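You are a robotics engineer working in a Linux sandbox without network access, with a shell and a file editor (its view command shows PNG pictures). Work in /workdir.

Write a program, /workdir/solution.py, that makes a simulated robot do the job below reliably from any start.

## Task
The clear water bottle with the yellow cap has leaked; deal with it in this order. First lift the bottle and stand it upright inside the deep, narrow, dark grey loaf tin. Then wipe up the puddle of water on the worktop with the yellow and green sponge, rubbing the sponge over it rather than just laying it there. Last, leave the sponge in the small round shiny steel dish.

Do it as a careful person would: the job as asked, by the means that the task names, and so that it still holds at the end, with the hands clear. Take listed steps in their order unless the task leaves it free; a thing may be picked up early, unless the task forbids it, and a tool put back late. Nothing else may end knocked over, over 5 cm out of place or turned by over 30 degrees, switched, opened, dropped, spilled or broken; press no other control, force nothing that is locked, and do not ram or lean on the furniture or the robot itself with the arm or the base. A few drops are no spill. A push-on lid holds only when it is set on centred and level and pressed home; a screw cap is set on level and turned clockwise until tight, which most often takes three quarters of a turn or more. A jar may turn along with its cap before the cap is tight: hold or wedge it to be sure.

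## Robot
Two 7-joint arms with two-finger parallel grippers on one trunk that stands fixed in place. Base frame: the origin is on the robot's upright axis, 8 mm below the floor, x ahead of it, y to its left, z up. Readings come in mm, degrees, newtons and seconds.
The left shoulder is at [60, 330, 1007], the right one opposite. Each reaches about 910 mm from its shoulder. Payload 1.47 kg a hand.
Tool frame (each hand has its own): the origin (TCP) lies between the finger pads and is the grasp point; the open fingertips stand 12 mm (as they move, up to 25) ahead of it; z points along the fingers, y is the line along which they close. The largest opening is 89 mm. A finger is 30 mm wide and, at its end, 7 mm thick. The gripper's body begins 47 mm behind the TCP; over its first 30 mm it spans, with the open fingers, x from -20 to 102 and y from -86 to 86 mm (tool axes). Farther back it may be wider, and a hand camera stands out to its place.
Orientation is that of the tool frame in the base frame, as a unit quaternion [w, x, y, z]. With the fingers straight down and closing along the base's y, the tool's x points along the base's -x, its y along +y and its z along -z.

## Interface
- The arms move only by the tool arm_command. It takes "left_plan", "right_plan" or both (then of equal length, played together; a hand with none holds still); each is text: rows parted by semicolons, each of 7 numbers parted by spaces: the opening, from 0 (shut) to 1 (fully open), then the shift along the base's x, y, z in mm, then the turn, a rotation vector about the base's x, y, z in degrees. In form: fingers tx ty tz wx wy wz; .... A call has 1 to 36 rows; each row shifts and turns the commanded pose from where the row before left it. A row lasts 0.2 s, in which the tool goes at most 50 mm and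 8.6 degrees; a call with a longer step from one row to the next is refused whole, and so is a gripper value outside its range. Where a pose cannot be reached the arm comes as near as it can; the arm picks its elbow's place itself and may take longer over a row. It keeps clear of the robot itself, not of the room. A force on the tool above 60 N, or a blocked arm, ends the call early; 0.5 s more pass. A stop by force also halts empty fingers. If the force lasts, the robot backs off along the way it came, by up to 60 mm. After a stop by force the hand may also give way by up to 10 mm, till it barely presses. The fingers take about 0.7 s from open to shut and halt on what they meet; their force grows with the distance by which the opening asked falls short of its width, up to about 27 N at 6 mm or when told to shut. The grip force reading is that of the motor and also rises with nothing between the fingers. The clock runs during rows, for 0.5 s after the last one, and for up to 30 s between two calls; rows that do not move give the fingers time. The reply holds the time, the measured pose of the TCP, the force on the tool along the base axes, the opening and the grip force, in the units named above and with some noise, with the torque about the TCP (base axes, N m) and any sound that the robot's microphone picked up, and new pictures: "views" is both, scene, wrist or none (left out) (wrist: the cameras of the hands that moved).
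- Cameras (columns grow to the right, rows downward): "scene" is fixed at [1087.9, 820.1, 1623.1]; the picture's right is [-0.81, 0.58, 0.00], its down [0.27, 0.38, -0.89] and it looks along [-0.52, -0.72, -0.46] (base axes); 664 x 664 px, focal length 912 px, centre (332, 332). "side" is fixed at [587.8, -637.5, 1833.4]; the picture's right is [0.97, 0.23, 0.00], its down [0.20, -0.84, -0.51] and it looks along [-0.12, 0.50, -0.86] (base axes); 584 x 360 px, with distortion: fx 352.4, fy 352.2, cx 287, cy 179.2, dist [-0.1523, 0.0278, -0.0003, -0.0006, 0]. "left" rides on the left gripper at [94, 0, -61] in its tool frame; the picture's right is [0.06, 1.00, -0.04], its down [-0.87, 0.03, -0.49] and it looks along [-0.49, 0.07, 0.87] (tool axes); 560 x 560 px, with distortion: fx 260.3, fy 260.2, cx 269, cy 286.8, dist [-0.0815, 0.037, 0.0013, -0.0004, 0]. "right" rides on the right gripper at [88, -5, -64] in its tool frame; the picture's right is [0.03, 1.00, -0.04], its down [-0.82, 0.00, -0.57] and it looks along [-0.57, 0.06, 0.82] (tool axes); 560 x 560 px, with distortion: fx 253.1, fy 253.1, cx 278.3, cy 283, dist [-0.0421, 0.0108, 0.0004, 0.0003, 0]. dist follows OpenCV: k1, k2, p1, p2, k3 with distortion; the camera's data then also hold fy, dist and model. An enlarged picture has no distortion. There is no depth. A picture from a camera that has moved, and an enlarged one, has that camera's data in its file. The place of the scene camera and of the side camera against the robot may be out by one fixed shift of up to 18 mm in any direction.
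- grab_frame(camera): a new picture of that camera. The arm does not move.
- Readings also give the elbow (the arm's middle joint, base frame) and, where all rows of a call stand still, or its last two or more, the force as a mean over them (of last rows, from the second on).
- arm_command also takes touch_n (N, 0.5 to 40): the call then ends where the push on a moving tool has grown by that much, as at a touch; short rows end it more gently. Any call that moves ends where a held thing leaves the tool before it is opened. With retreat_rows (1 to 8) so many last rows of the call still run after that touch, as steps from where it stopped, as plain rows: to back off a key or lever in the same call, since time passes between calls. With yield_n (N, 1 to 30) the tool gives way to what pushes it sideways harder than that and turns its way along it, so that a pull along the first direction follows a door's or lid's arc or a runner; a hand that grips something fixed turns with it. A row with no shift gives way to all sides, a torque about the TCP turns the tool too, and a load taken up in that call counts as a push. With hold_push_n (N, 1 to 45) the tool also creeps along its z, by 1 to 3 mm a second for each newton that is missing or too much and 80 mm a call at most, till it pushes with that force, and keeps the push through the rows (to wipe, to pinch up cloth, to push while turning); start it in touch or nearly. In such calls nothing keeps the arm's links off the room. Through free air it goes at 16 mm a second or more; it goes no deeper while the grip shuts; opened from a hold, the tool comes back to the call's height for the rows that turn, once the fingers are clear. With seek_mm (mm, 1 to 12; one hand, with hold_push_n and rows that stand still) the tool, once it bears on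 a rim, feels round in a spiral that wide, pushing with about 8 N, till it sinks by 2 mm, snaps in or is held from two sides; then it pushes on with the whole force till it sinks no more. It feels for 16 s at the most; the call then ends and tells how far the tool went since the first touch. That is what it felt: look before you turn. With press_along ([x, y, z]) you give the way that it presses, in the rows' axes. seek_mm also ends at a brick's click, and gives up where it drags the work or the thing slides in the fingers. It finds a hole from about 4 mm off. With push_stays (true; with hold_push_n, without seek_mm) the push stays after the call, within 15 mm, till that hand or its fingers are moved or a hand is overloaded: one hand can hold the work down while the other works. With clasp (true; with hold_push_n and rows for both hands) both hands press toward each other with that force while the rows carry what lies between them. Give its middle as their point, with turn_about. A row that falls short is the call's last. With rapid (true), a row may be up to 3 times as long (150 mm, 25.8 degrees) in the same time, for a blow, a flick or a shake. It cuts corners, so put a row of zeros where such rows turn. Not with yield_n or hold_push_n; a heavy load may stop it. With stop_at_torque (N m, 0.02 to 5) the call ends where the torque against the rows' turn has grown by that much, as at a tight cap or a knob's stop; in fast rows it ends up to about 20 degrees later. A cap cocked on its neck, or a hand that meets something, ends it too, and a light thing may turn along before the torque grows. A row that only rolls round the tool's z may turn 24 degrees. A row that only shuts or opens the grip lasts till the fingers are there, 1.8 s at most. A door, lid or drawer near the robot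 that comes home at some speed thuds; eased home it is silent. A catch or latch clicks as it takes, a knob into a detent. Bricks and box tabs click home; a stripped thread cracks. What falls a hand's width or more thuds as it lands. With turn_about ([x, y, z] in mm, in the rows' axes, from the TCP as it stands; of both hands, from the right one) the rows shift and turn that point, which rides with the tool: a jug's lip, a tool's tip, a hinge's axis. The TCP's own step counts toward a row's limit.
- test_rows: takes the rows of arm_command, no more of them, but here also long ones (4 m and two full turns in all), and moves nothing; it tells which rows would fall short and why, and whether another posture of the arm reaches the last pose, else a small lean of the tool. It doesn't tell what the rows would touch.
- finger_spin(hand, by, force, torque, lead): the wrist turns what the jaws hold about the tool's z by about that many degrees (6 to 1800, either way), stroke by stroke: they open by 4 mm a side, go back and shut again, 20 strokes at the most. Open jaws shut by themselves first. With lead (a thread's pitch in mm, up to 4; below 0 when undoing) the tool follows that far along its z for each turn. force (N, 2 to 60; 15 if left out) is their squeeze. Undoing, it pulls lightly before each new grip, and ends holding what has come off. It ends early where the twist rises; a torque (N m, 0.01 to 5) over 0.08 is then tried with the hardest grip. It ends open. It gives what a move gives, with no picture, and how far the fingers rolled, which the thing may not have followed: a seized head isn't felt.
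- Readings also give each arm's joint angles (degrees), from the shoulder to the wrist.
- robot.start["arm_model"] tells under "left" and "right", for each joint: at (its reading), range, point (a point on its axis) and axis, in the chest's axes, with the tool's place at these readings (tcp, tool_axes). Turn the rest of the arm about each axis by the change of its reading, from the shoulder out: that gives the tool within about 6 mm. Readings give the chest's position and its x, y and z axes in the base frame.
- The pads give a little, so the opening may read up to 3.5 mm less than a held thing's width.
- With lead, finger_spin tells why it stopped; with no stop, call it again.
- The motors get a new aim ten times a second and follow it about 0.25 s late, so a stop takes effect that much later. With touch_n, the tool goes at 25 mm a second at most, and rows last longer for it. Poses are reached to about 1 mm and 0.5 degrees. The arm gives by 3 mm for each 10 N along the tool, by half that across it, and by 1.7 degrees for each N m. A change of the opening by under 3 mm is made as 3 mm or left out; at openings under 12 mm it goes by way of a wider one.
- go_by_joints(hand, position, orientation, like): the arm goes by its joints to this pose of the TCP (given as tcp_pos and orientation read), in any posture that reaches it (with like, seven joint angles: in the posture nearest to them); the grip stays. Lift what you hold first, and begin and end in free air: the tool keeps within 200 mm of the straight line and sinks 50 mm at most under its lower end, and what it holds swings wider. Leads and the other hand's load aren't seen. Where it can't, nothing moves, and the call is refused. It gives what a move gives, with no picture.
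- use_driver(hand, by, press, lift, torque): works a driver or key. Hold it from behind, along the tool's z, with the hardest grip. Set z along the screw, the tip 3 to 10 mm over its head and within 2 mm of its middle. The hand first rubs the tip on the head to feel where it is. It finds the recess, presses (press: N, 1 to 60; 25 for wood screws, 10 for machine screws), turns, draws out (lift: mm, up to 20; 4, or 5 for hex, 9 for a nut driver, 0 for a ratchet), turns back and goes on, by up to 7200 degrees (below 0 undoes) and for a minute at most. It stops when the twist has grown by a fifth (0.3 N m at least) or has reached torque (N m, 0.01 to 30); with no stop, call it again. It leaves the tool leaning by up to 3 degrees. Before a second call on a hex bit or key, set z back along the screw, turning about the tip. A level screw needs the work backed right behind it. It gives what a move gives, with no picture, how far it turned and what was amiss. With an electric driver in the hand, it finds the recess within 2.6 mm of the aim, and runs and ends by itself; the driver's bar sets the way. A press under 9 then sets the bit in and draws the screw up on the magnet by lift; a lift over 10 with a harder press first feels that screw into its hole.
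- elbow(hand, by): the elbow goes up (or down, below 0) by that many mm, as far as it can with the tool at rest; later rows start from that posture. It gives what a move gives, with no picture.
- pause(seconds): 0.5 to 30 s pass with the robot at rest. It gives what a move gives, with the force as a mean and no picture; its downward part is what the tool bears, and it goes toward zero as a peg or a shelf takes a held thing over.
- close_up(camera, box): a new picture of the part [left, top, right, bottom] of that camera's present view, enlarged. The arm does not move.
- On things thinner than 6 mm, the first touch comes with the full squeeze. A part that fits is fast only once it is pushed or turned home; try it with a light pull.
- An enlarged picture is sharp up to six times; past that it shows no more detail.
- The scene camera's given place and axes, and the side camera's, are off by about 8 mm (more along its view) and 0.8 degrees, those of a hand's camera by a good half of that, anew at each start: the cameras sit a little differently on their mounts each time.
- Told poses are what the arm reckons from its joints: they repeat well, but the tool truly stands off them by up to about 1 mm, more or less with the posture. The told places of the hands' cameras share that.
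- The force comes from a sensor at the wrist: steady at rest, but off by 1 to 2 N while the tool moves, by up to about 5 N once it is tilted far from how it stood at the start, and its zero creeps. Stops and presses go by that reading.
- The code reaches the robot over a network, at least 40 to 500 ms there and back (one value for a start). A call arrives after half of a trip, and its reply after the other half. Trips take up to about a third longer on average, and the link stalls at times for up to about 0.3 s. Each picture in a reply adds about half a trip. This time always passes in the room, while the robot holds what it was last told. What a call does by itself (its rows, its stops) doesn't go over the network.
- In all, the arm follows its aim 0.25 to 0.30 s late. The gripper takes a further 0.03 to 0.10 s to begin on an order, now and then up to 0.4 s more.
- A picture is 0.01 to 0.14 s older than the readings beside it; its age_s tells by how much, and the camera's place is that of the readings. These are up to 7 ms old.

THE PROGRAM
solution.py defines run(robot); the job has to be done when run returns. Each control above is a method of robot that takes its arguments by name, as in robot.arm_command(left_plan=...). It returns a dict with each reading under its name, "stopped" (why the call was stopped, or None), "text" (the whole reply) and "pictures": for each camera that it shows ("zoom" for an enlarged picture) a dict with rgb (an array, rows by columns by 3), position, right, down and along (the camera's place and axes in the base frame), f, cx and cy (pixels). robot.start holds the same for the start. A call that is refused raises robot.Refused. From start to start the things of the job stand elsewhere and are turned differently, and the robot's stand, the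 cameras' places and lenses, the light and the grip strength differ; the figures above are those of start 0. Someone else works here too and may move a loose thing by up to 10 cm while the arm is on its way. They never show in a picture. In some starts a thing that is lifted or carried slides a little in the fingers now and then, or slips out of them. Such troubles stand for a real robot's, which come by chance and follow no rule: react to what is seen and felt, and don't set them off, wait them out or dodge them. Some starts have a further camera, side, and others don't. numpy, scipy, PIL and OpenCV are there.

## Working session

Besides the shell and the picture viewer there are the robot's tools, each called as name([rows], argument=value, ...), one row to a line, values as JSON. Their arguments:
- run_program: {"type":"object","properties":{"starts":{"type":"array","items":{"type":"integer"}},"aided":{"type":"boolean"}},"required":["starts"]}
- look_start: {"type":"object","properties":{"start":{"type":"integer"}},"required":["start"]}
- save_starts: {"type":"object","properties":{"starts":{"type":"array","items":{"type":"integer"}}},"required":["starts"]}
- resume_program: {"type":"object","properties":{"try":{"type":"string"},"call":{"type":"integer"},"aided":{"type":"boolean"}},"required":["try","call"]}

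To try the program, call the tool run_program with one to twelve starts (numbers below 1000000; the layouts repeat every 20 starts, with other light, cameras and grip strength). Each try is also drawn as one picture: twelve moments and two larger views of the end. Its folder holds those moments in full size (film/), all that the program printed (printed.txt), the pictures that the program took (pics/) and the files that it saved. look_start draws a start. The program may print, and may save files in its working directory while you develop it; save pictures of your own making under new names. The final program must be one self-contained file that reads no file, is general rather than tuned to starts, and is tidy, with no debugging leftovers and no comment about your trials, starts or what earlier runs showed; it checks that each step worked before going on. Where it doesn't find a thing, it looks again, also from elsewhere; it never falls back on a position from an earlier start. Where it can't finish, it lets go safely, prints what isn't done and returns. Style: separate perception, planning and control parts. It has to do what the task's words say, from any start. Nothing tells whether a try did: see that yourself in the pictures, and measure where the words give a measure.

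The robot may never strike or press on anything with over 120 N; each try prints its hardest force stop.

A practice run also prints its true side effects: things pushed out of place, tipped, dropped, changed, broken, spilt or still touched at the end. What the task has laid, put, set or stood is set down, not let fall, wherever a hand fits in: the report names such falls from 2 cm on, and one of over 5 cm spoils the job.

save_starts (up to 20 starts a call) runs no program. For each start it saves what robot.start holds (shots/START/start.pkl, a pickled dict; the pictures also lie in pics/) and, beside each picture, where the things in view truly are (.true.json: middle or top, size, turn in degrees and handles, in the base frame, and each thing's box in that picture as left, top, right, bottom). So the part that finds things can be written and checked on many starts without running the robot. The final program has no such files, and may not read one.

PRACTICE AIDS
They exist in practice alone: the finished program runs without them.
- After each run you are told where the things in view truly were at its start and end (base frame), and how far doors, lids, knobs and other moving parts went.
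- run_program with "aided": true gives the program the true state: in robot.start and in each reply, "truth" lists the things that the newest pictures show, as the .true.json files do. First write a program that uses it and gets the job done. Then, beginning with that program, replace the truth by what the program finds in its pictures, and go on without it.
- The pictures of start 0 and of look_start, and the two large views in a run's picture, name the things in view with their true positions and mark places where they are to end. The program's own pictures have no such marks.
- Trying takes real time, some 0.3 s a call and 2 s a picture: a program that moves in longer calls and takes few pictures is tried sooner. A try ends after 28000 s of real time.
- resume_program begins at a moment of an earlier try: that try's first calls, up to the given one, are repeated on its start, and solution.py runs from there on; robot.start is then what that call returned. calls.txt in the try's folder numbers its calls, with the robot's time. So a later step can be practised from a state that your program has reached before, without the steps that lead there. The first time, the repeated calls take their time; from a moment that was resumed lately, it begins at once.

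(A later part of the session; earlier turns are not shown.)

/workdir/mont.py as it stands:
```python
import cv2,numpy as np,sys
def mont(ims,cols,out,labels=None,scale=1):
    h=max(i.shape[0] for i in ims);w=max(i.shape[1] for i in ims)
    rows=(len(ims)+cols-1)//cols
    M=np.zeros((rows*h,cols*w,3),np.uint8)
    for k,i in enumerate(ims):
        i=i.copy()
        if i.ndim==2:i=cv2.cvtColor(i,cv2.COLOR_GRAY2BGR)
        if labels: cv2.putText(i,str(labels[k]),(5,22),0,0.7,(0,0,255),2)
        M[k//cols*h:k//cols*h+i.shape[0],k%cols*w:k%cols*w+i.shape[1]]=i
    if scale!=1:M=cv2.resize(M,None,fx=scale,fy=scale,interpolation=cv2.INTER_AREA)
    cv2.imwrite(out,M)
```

View /workdir/v/scene0.png

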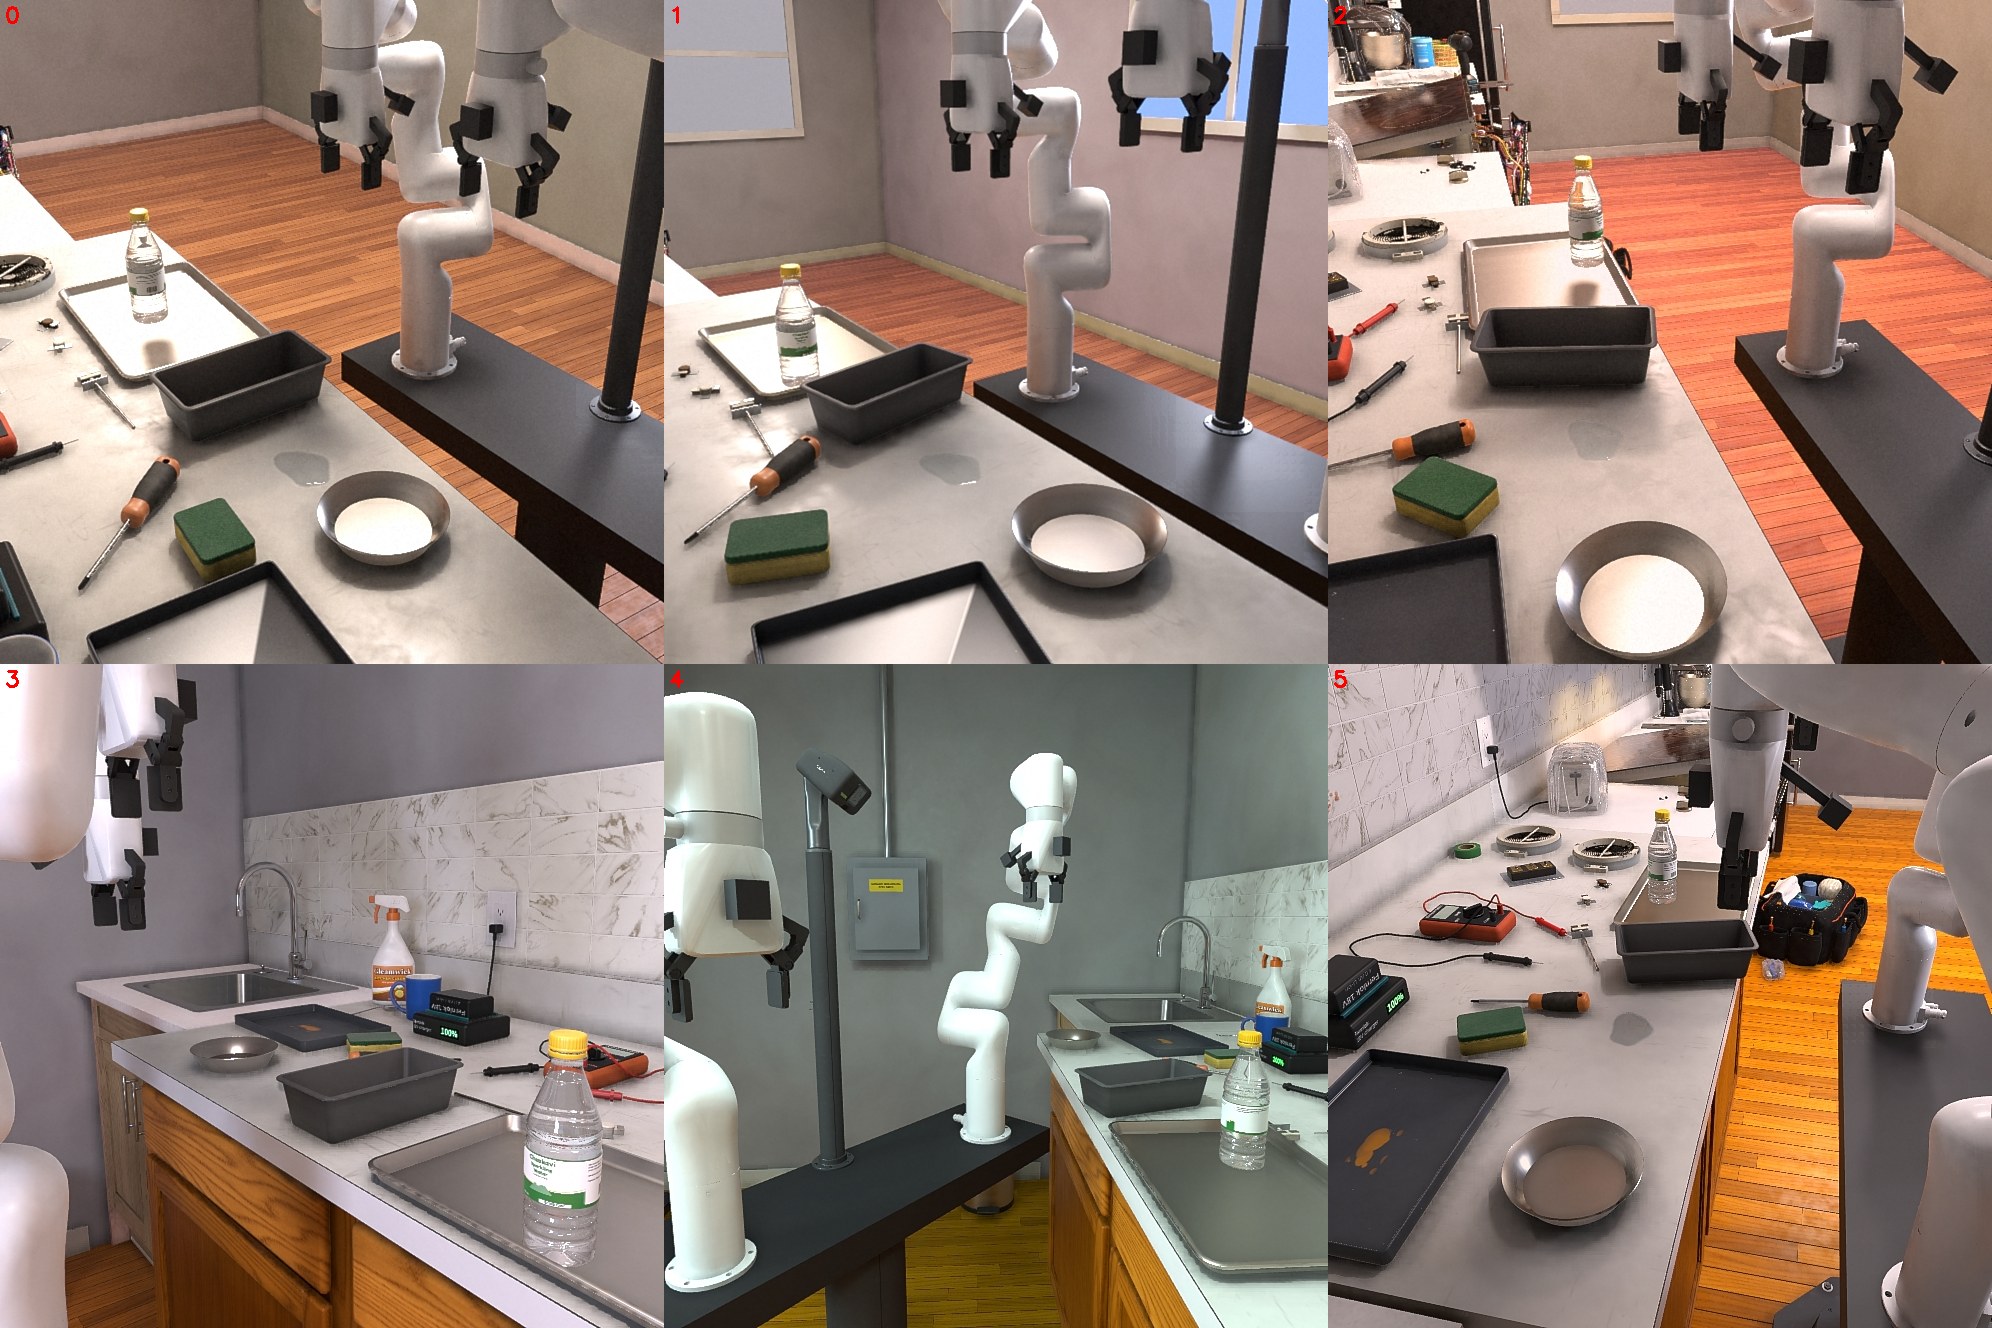

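View /workdir/v/scene1.png

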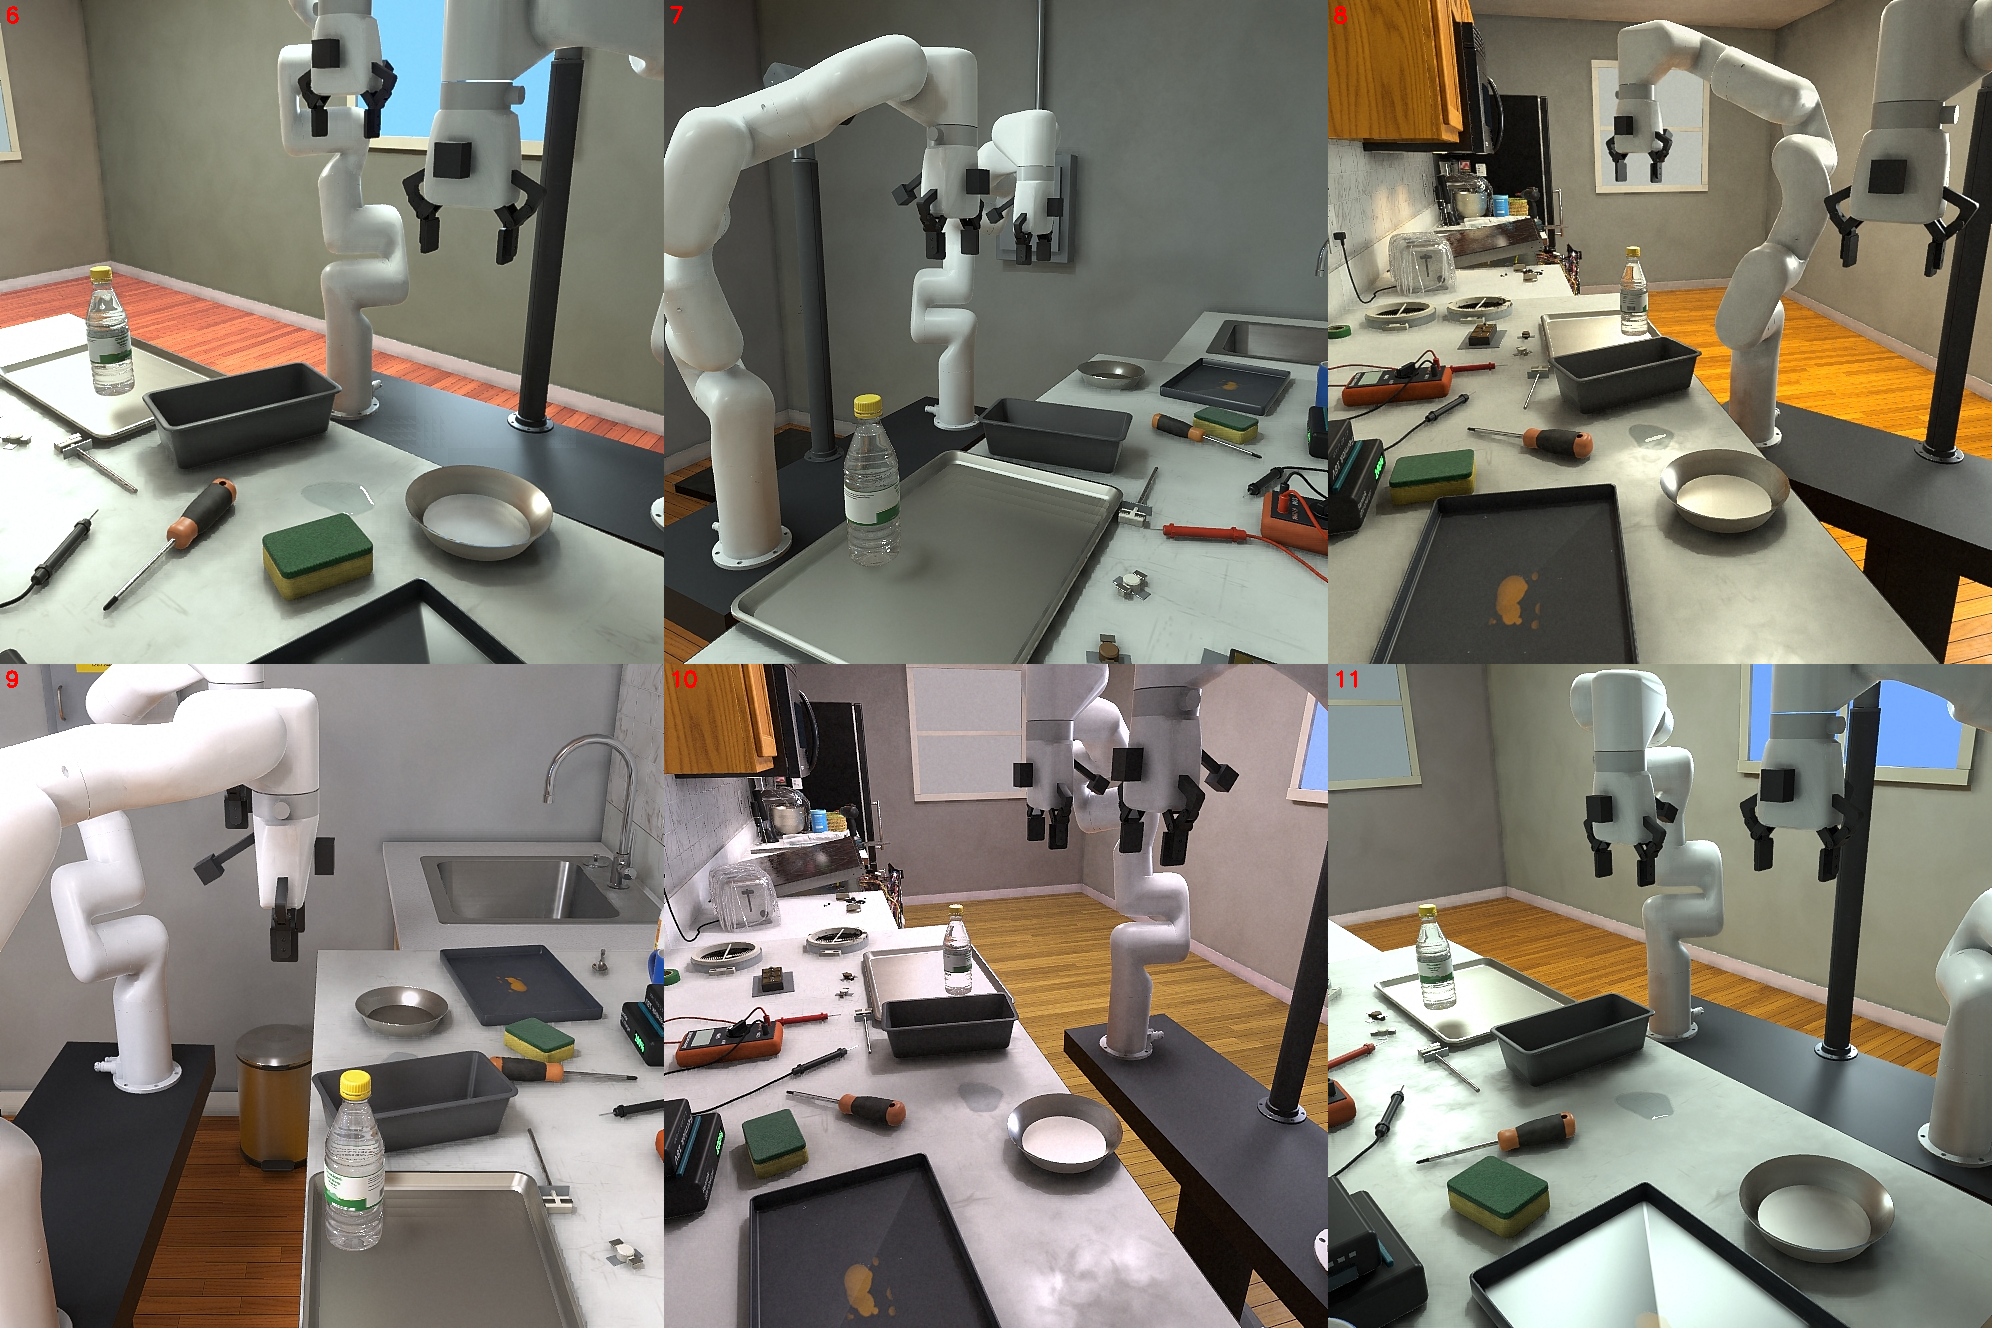

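View /workdir/v/scene2.png

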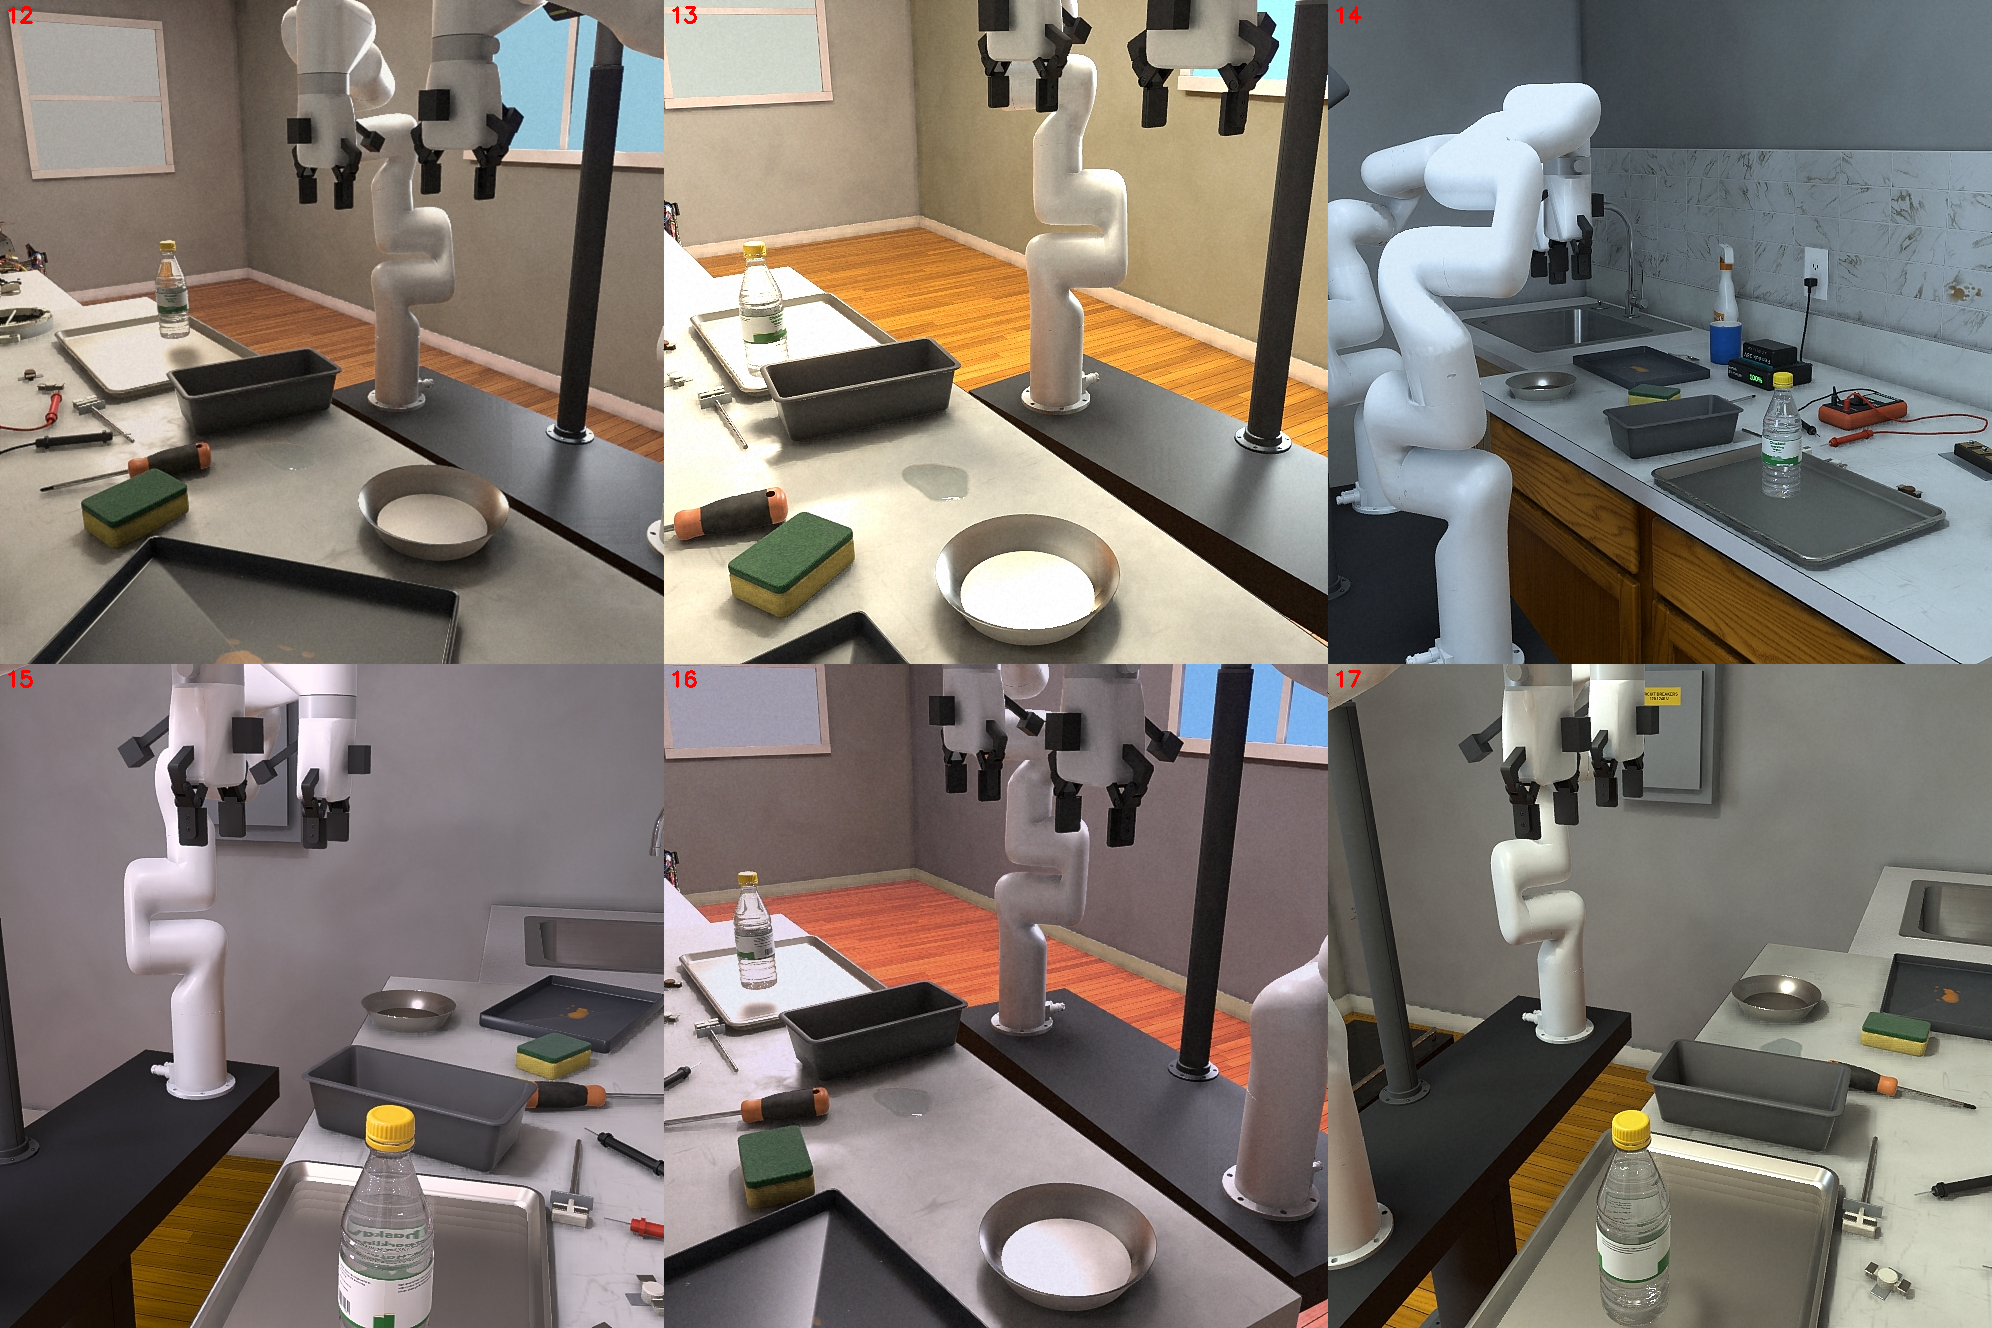

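```bash
cd /workdir; python3 - <<'E'
from mont import *
import pickle
ss=list(range(20))
mont([cv2.imread(f'shots/{s}/pics/000_side.png') for s in ss[:12]],3,f'v/side.png',ss)
ss=[4,8,14]
mont([cv2.imread(f'shots/{s}/pics/000_{c}.png') for c in ('left','right') for s in ss],3,f'v/wr.png',ss+ss)
for s in range(20):
    d=pickle.load(open(f'shots/{s}/start.pkl','rb'))
    print(s,d['left_tcp_pos'],d['right_tcp_pos'],d['left_orientation'],d['chest position'],[ (k,v['position'].round().tolist(),v['f'],v['rgb'].shape[:2]) for k,v in d['pictures'].items() if k in('scene','side')], d['pictures']['left']['f'],d['pictures']['left'].get('model'))
E
```

```text
0 [311.8, 73.9, 1250.1] [345.9, -183.5, 1222.6] [-0.002, 0.002, 1.0, -0.001] [-0.0, -0.2, 1007.0] [('scene', [1088.0, 820.0, 1623.0], 912.2, (664, 664)), ('side', [588.0, -638.0, 1833.0], 352.4, (360, 584))] 260.3 radial
1 [292.5, 130.3, 1292.3] [365.5, -140.9, 1241.4] [0.0, 0.0, 1.0, 0.0] [-0.1, 0.0, 1006.9] [('scene', [981.0, 733.0, 1356.0], 720.3, (664, 664)), ('side', [689.0, -440.0, 1809.0], 341.6, (360, 584))] 277.8 radial
2 [298.6, 115.6, 1258.8] [342.0, -191.3, 1226.8] [0.0, 0.0, 1.0, 0.0] [0.2, 0.1, 1006.9] [('scene', [650.0, 762.0, 1452.0], 706.1, (664, 664)), ('side', [373.0, 449.0, 1875.0], 291.4, (360, 584))] 287.4 radial
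3 [317.3, 47.7, 1184.2] [268.6, -174.3, 1313.5] [-0.002, 0.0, 1.0, 0.001] [-0.0, 0.1, 1006.9] [('scene', [-7.0, -845.0, 1255.0], 683.1, (664, 664)), ('side', [-97.0, -846.0, 1938.0], 435.3, (360, 584))] 288.5 radial
4 [234.6, 313.7, 1317.5] [344.6, -403.2, 1192.2] [0.0, 0.0, 1.0, 0.0] [0.1, 0.0, 1007.0] [('scene', [905.0, -660.0, 1292.0], 544.6, (664, 664)), ('side', [949.0, 489.0, 2037.0], 420.0, (360, 584))] 302.0 radial
5 [341.2, 192.4, 1209.8] [291.0, -133.5, 1308.5] [0.0, 0.002, 1.0, 0.002] [-0.0, 0.1, 1006.9] [('scene', [273.0, 869.0, 1477.0], 663.0, (664, 664)), ('side', [577.0, -677.0, 1739.0], 339.8, (360, 584))] 294.8 radial
6 [382.3, 85.1, 1185.6] [261.1, -186.2, 1308.1] [0.0, 0.0, 1.0, 0.001] [0.1, -0.1, 1007.1] [('scene', [1063.0, 432.0, 1347.0], 659.7, (664, 664)), ('side', [894.0, 541.0, 2022.0], 439.7, (360, 584))] 306.8 radial
7 [355.5, 164.1, 1215.0] [361.1, -151.9, 1251.6] [0.0, 0.001, 1.0, 0.001] [-0.1, 0.1, 1007.1] [('scene', [820.0, -897.0, 1312.0], 561.9, (664, 664)), ('side', [733.0, 765.0, 1609.0], 374.8, (360, 584))] 287.4 radial
8 [319.9, -17.4, 1183.7] [65.9, -623.8, 1263.7] [0.0, 0.0, 1.0, 0.0] [-0.0, 0.1, 1007.0] [('scene', [1023.0, 184.0, 1311.0], 572.0, (664, 664)), ('side', [393.0, 271.0, 1728.0], 340.1, (360, 584))] 283.0 radial
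9 [283.4, 149.9, 1282.7] [373.8, -116.3, 1194.2] [0.0, 0.001, 1.0, 0.001] [-0.0, 0.1, 1007.1] [('scene', [494.0, -1129.0, 1584.0], 912.2, (664, 664)), ('side', [504.0, -1815.0, 2216.0], 453.0, (360, 584))] 309.8 radial
10 [310.2, 79.4, 1290.3] [339.1, -196.3, 1269.9] [0.0, 0.001, 1.0, -0.001] [0.1, -0.1, 1007.0] [('scene', [706.0, 690.0, 1406.0], 554.6, (664, 664)), ('side', [488.0, 1100.0, 2196.0], 448.5, (360, 584))] 300.6 radial
11 [348.5, 179.0, 1222.9] [375.0, -114.1, 1177.9] [0.0, -0.001, 1.0, 0.0] [0.0, -0.1, 1006.8] [('scene', [1083.0, 698.0, 1401.0], 696.1, (664, 664)), ('side', [783.0, -497.0, 1885.0], 347.5, (360, 584))] 270.5 radial
12 [310.2, 78.7, 1243.7] [362.1, -148.9, 1215.5] [0.0, 0.0, 1.0, 0.0] [-0.0, -0.1, 1007.0] [('scene', [925.0, 718.0, 1320.0], 663.0, (664, 664)), ('side', [601.0, 525.0, 1815.0], 310.8, (360, 584))] 251.0 radial
13 [294.0, 127.0, 1289.6] [277.2, -160.6, 1292.3] [0.0, 0.0, 1.0, 0.0] [0.1, -0.0, 1007.0] [('scene', [926.0, 636.0, 1366.0], 779.5, (664, 664)), ('side', [531.0, 905.0, 1822.0], 444.1, (360, 584))] 306.0 radial
14 [358.6, 157.4, 1201.5] [310.9, -78.4, 1244.7] [0.0, -0.001, 1.0, 0.0] [0.0, -0.1, 1007.0] [('scene', [-218.0, -1443.0, 1458.0], 912.2, (664, 664)), ('side', [316.0, -750.0, 1541.0], 412.9, (360, 584))] 258.8 radial
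15 [364.5, 143.6, 1228.8] [308.3, -87.6, 1254.2] [0.0, 0.0, 1.0, 0.0] [0.1, -0.0, 1006.8] [('scene', [715.0, -916.0, 1345.0], 805.6, (664, 664)), ('side', [632.0, 717.0, 1655.0], 360.1, (360, 584))] 259.4 radial
16 [315.0, 233.3, 1238.7] [316.5, -49.1, 1253.0] [0.0, 0.0, 1.0, 0.0] [0.1, 0.1, 1007.0] [('scene', [823.0, 931.0, 1370.0], 781.5, (664, 664)), ('side', [754.0, -556.0, 1743.0], 354.9, (360, 584))] 296.5 radial
17 [307.7, 88.1, 1288.2] [297.4, -116.2, 1279.8] [0.001, 0.0, 1.0, -0.001] [0.0, -0.1, 1007.0] [('scene', [716.0, -888.0, 1433.0], 692.0, (664, 664)), ('side', [1052.0, -5.0, 1822.0], 382.0, (360, 584))] 289.8 radial
18 [361.9, 149.8, 1214.5] [363.8, -144.9, 1252.2] [0.0, 0.0, 1.0, 0.0] [-0.1, -0.1, 1007.1] [('scene', [926.0, 1095.0, 1540.0], 912.2, (664, 664)), ('side', [880.0, 447.0, 1782.0], 394.3, (360, 584))] 243.2 radial
19 [376.8, 105.6, 1188.9] [278.5, -158.3, 1304.8] [-0.001, 0.0, 1.0, 0.0] [0.1, 0.1, 1006.9] [('scene', [578.0, 747.0, 1421.0], 715.5, (664, 664)), ('side', [673.0, -775.0, 1665.0], 447.4, (360, 584))] 241.6 radial
```

View /workdir/v/side.png

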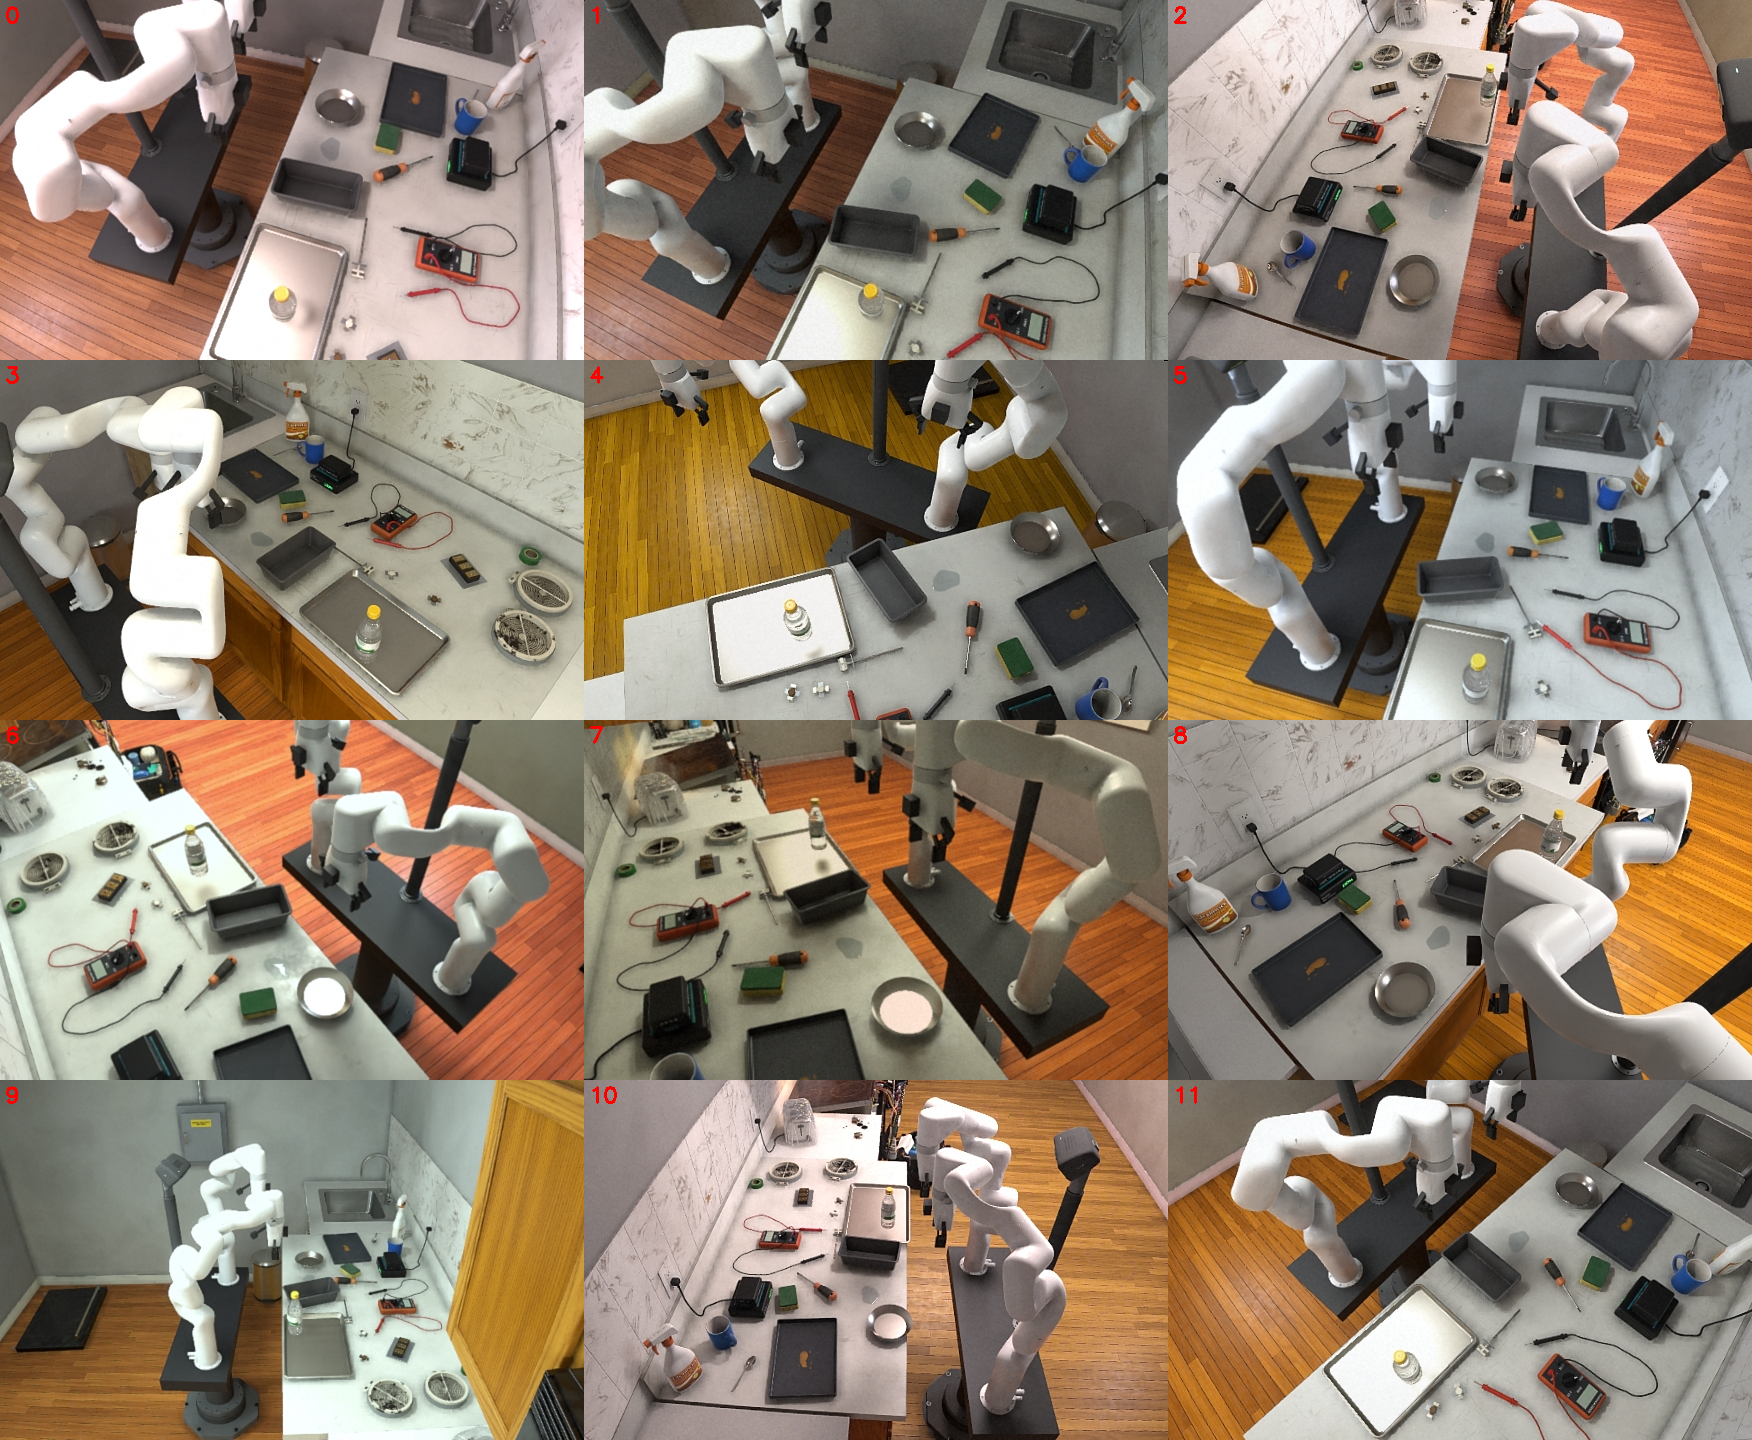

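View /workdir/v/wr.png

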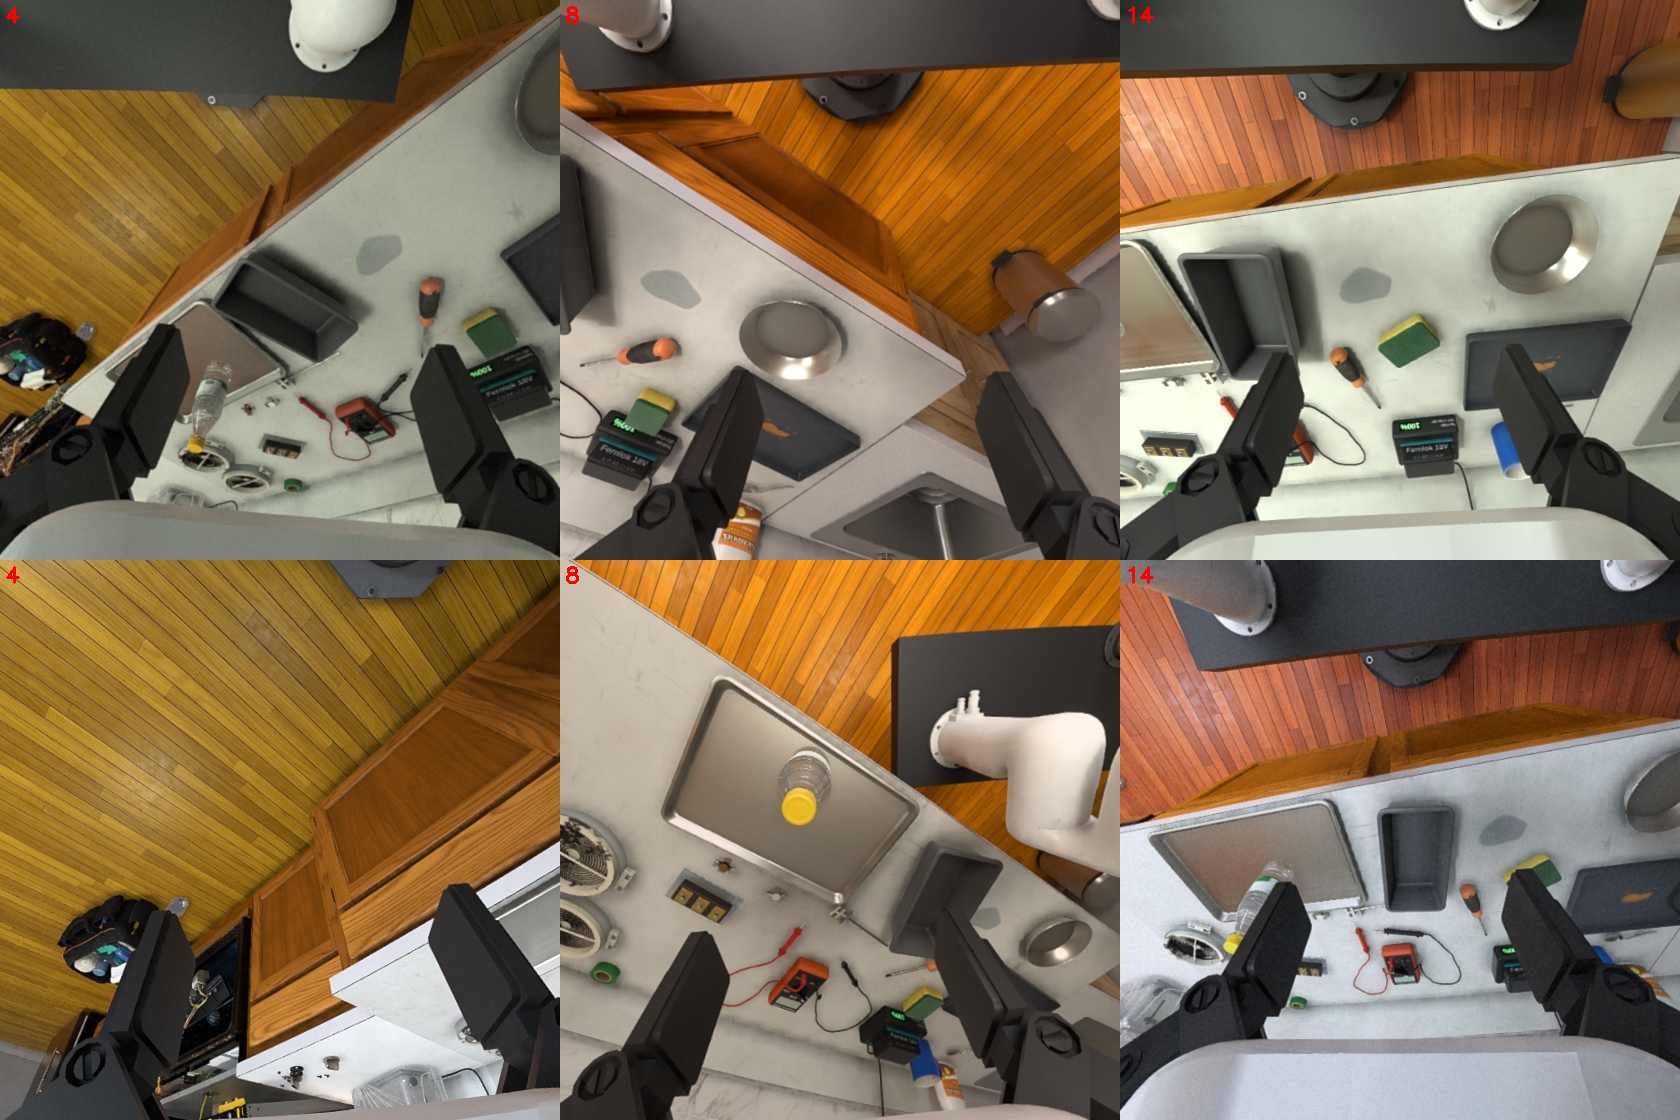

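```bash
cd /workdir; cat > dev.py <<'E'
import cv2,numpy as np,pickle,json,glob
from mont import mont
def start(s): return pickle.load(open(f'shots/{s}/start.pkl','rb'))
def truth(s):
    T={}
    for f in glob.glob(f'shots/{s}/pics/*.true.json'):
        for t in json.load(open(f))['things']: T.setdefault(t['name'],t)
    return T
def project(p,P):
    R=np.array([p['right'],p['down'],p['along']],float)
    q=(np.asarray(P,float)-np.asarray(p['position']))@R.T
    z=np.maximum(q[...,2],1e-3)
    x=q[...,0]/z;y=q[...,1]/z
    k1,k2,p1,p2,k3=p['dist'] if p.get('dist') is not None else (0,)*5
    r=np.minimum(x*x+y*y,3.5);g=1+r*(k1+r*(k2+r*k3))
    u=x*g+2*p1*x*y+p2*(r+2*x*x);v=y*g+p1*(r+2*y*y)+2*p2*x*y
    return np.stack([p['f']*u+p['cx'],p.get('fy',p['f'])*v+p['cy']],-1)
def ortho(p,c,half,z,res=1.0):
    a=np.arange(-half,half,res)
    X,Y=np.meshgrid(c[0]-a,c[1]-a,indexing='ij')
    uv=project(p,np.stack([X,Y,np.full_like(X,z)],-1)).astype(np.float32)
    return cv2.remap(p['rgb'],uv[...,0],uv[...,1],cv2.INTER_LINEAR)[...,::-1]
E
python3 - <<'E'
from dev import *
ims=[]
for s in range(20):
    d=start(s);T=truth(s)
    z=T['loaf tin']['foot_top_z'][0]
    c=(np.array(T['loaf tin']['centre'])*0.6+0.4*np.array(T['steel parts dish']['centre'])).round()
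    print(s,c,[ (k,v.get('model'),v.get('dist')) for k,v in d['pictures'].items() if k in('scene','left')])
    ims.append(ortho(d['pictures']['left'],c,300,z,1.6))
mont(ims,5,'v/o.png',list(range(20)))
E
```

```text
0 [563. -21. 949.] [('scene', None, None), ('left', 'radial', array([-0.0815,  0.037 ,  0.0013, -0.0004,  0.    ]))]
1 [542.  49. 935.] [('scene', None, None), ('left', 'radial', array([-0.0434,  0.0002, -0.0003,  0.0009,  0.    ]))]
2 [546.  35. 942.] [('scene', None, None), ('left', 'radial', array([-0.0492,  0.0064,  0.0003,  0.0004,  0.    ]))]
3 [561. -37. 937.] [('scene', None, None), ('left', 'radial', array([-0.0294,  0.0037, -0.0002, -0.0004,  0.    ]))]
4 [337. 430. 947.] [('scene', None, None), ('left', 'radial', array([-0.061 ,  0.0114,  0.0002, -0.0001,  0.    ]))]
5 [467.  87. 945.] [('scene', None, None), ('left', 'radial', array([-0.0813,  0.0128,  0.0014,  0.0002,  0.    ]))]
6 [501. -32. 935.] [('scene', None, None), ('left', 'radial', array([-0.0903,  0.0101, -0.0006, -0.0008,  0.    ]))]
7 [500.  81. 944.] [('scene', None, None), ('left', 'radial', array([-0.0459,  0.0029,  0.0007, -0.0001,  0.    ]))]
8 [ 404. -311.  932.] [('scene', None, None), ('left', 'radial', array([-0.0146,  0.0001,  0.0007,  0.0009,  0.    ]))]
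9 [529.  36. 941.] [('scene', None, None), ('left', 'radial', array([-0.0875,  0.0161, -0.0017,  0.0007,  0.    ]))]
10 [494. -47. 940.] [('scene', None, None), ('left', 'radial', array([-0.0885,  0.0302, -0.0008,  0.0015,  0.    ]))]
11 [525.  90. 936.] [('scene', None, None), ('left', 'radial', array([-0.0624,  0.0081,  0.0002,  0.0009,  0.    ]))]
12 [520.  48. 945.] [('scene', None, None), ('left', 'radial', array([-0.0739,  0.0147, -0.0003,  0.0008,  0.    ]))]
13 [550. -13. 946.] [('scene', None, None), ('left', 'radial', array([-0.0736, -0.0015, -0.0004, -0.0002,  0.    ]))]
14 [469. 113. 933.] [('scene', None, None), ('left', 'radial', array([-0.0339,  0.0085,  0.0002,  0.0019,  0.    ]))]
15 [508.  78. 944.] [('scene', None, None), ('left', 'radial', array([-0.0208,  0.0128,  0.0001, -0.    ,  0.    ]))]
16 [491. 182. 932.] [('scene', None, None), ('left', 'radial', array([-0.0729,  0.0081,  0.001 ,  0.0017,  0.    ]))]
17 [553.  13. 945.] [('scene', None, None), ('left', 'radial', array([-0.0694,  0.0254, -0.0014, -0.0003,  0.    ]))]
18 [497.  80. 934.] [('scene', None, None), ('left', 'radial', array([-0.0522,  0.0146,  0.0009, -0.0004,  0.    ]))]
19 [491. -19. 942.] [('scene', None, None), ('left', 'radial', array([-0.0388,  0.0121,  0.0008, -0.0008,  0.    ]))]
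```

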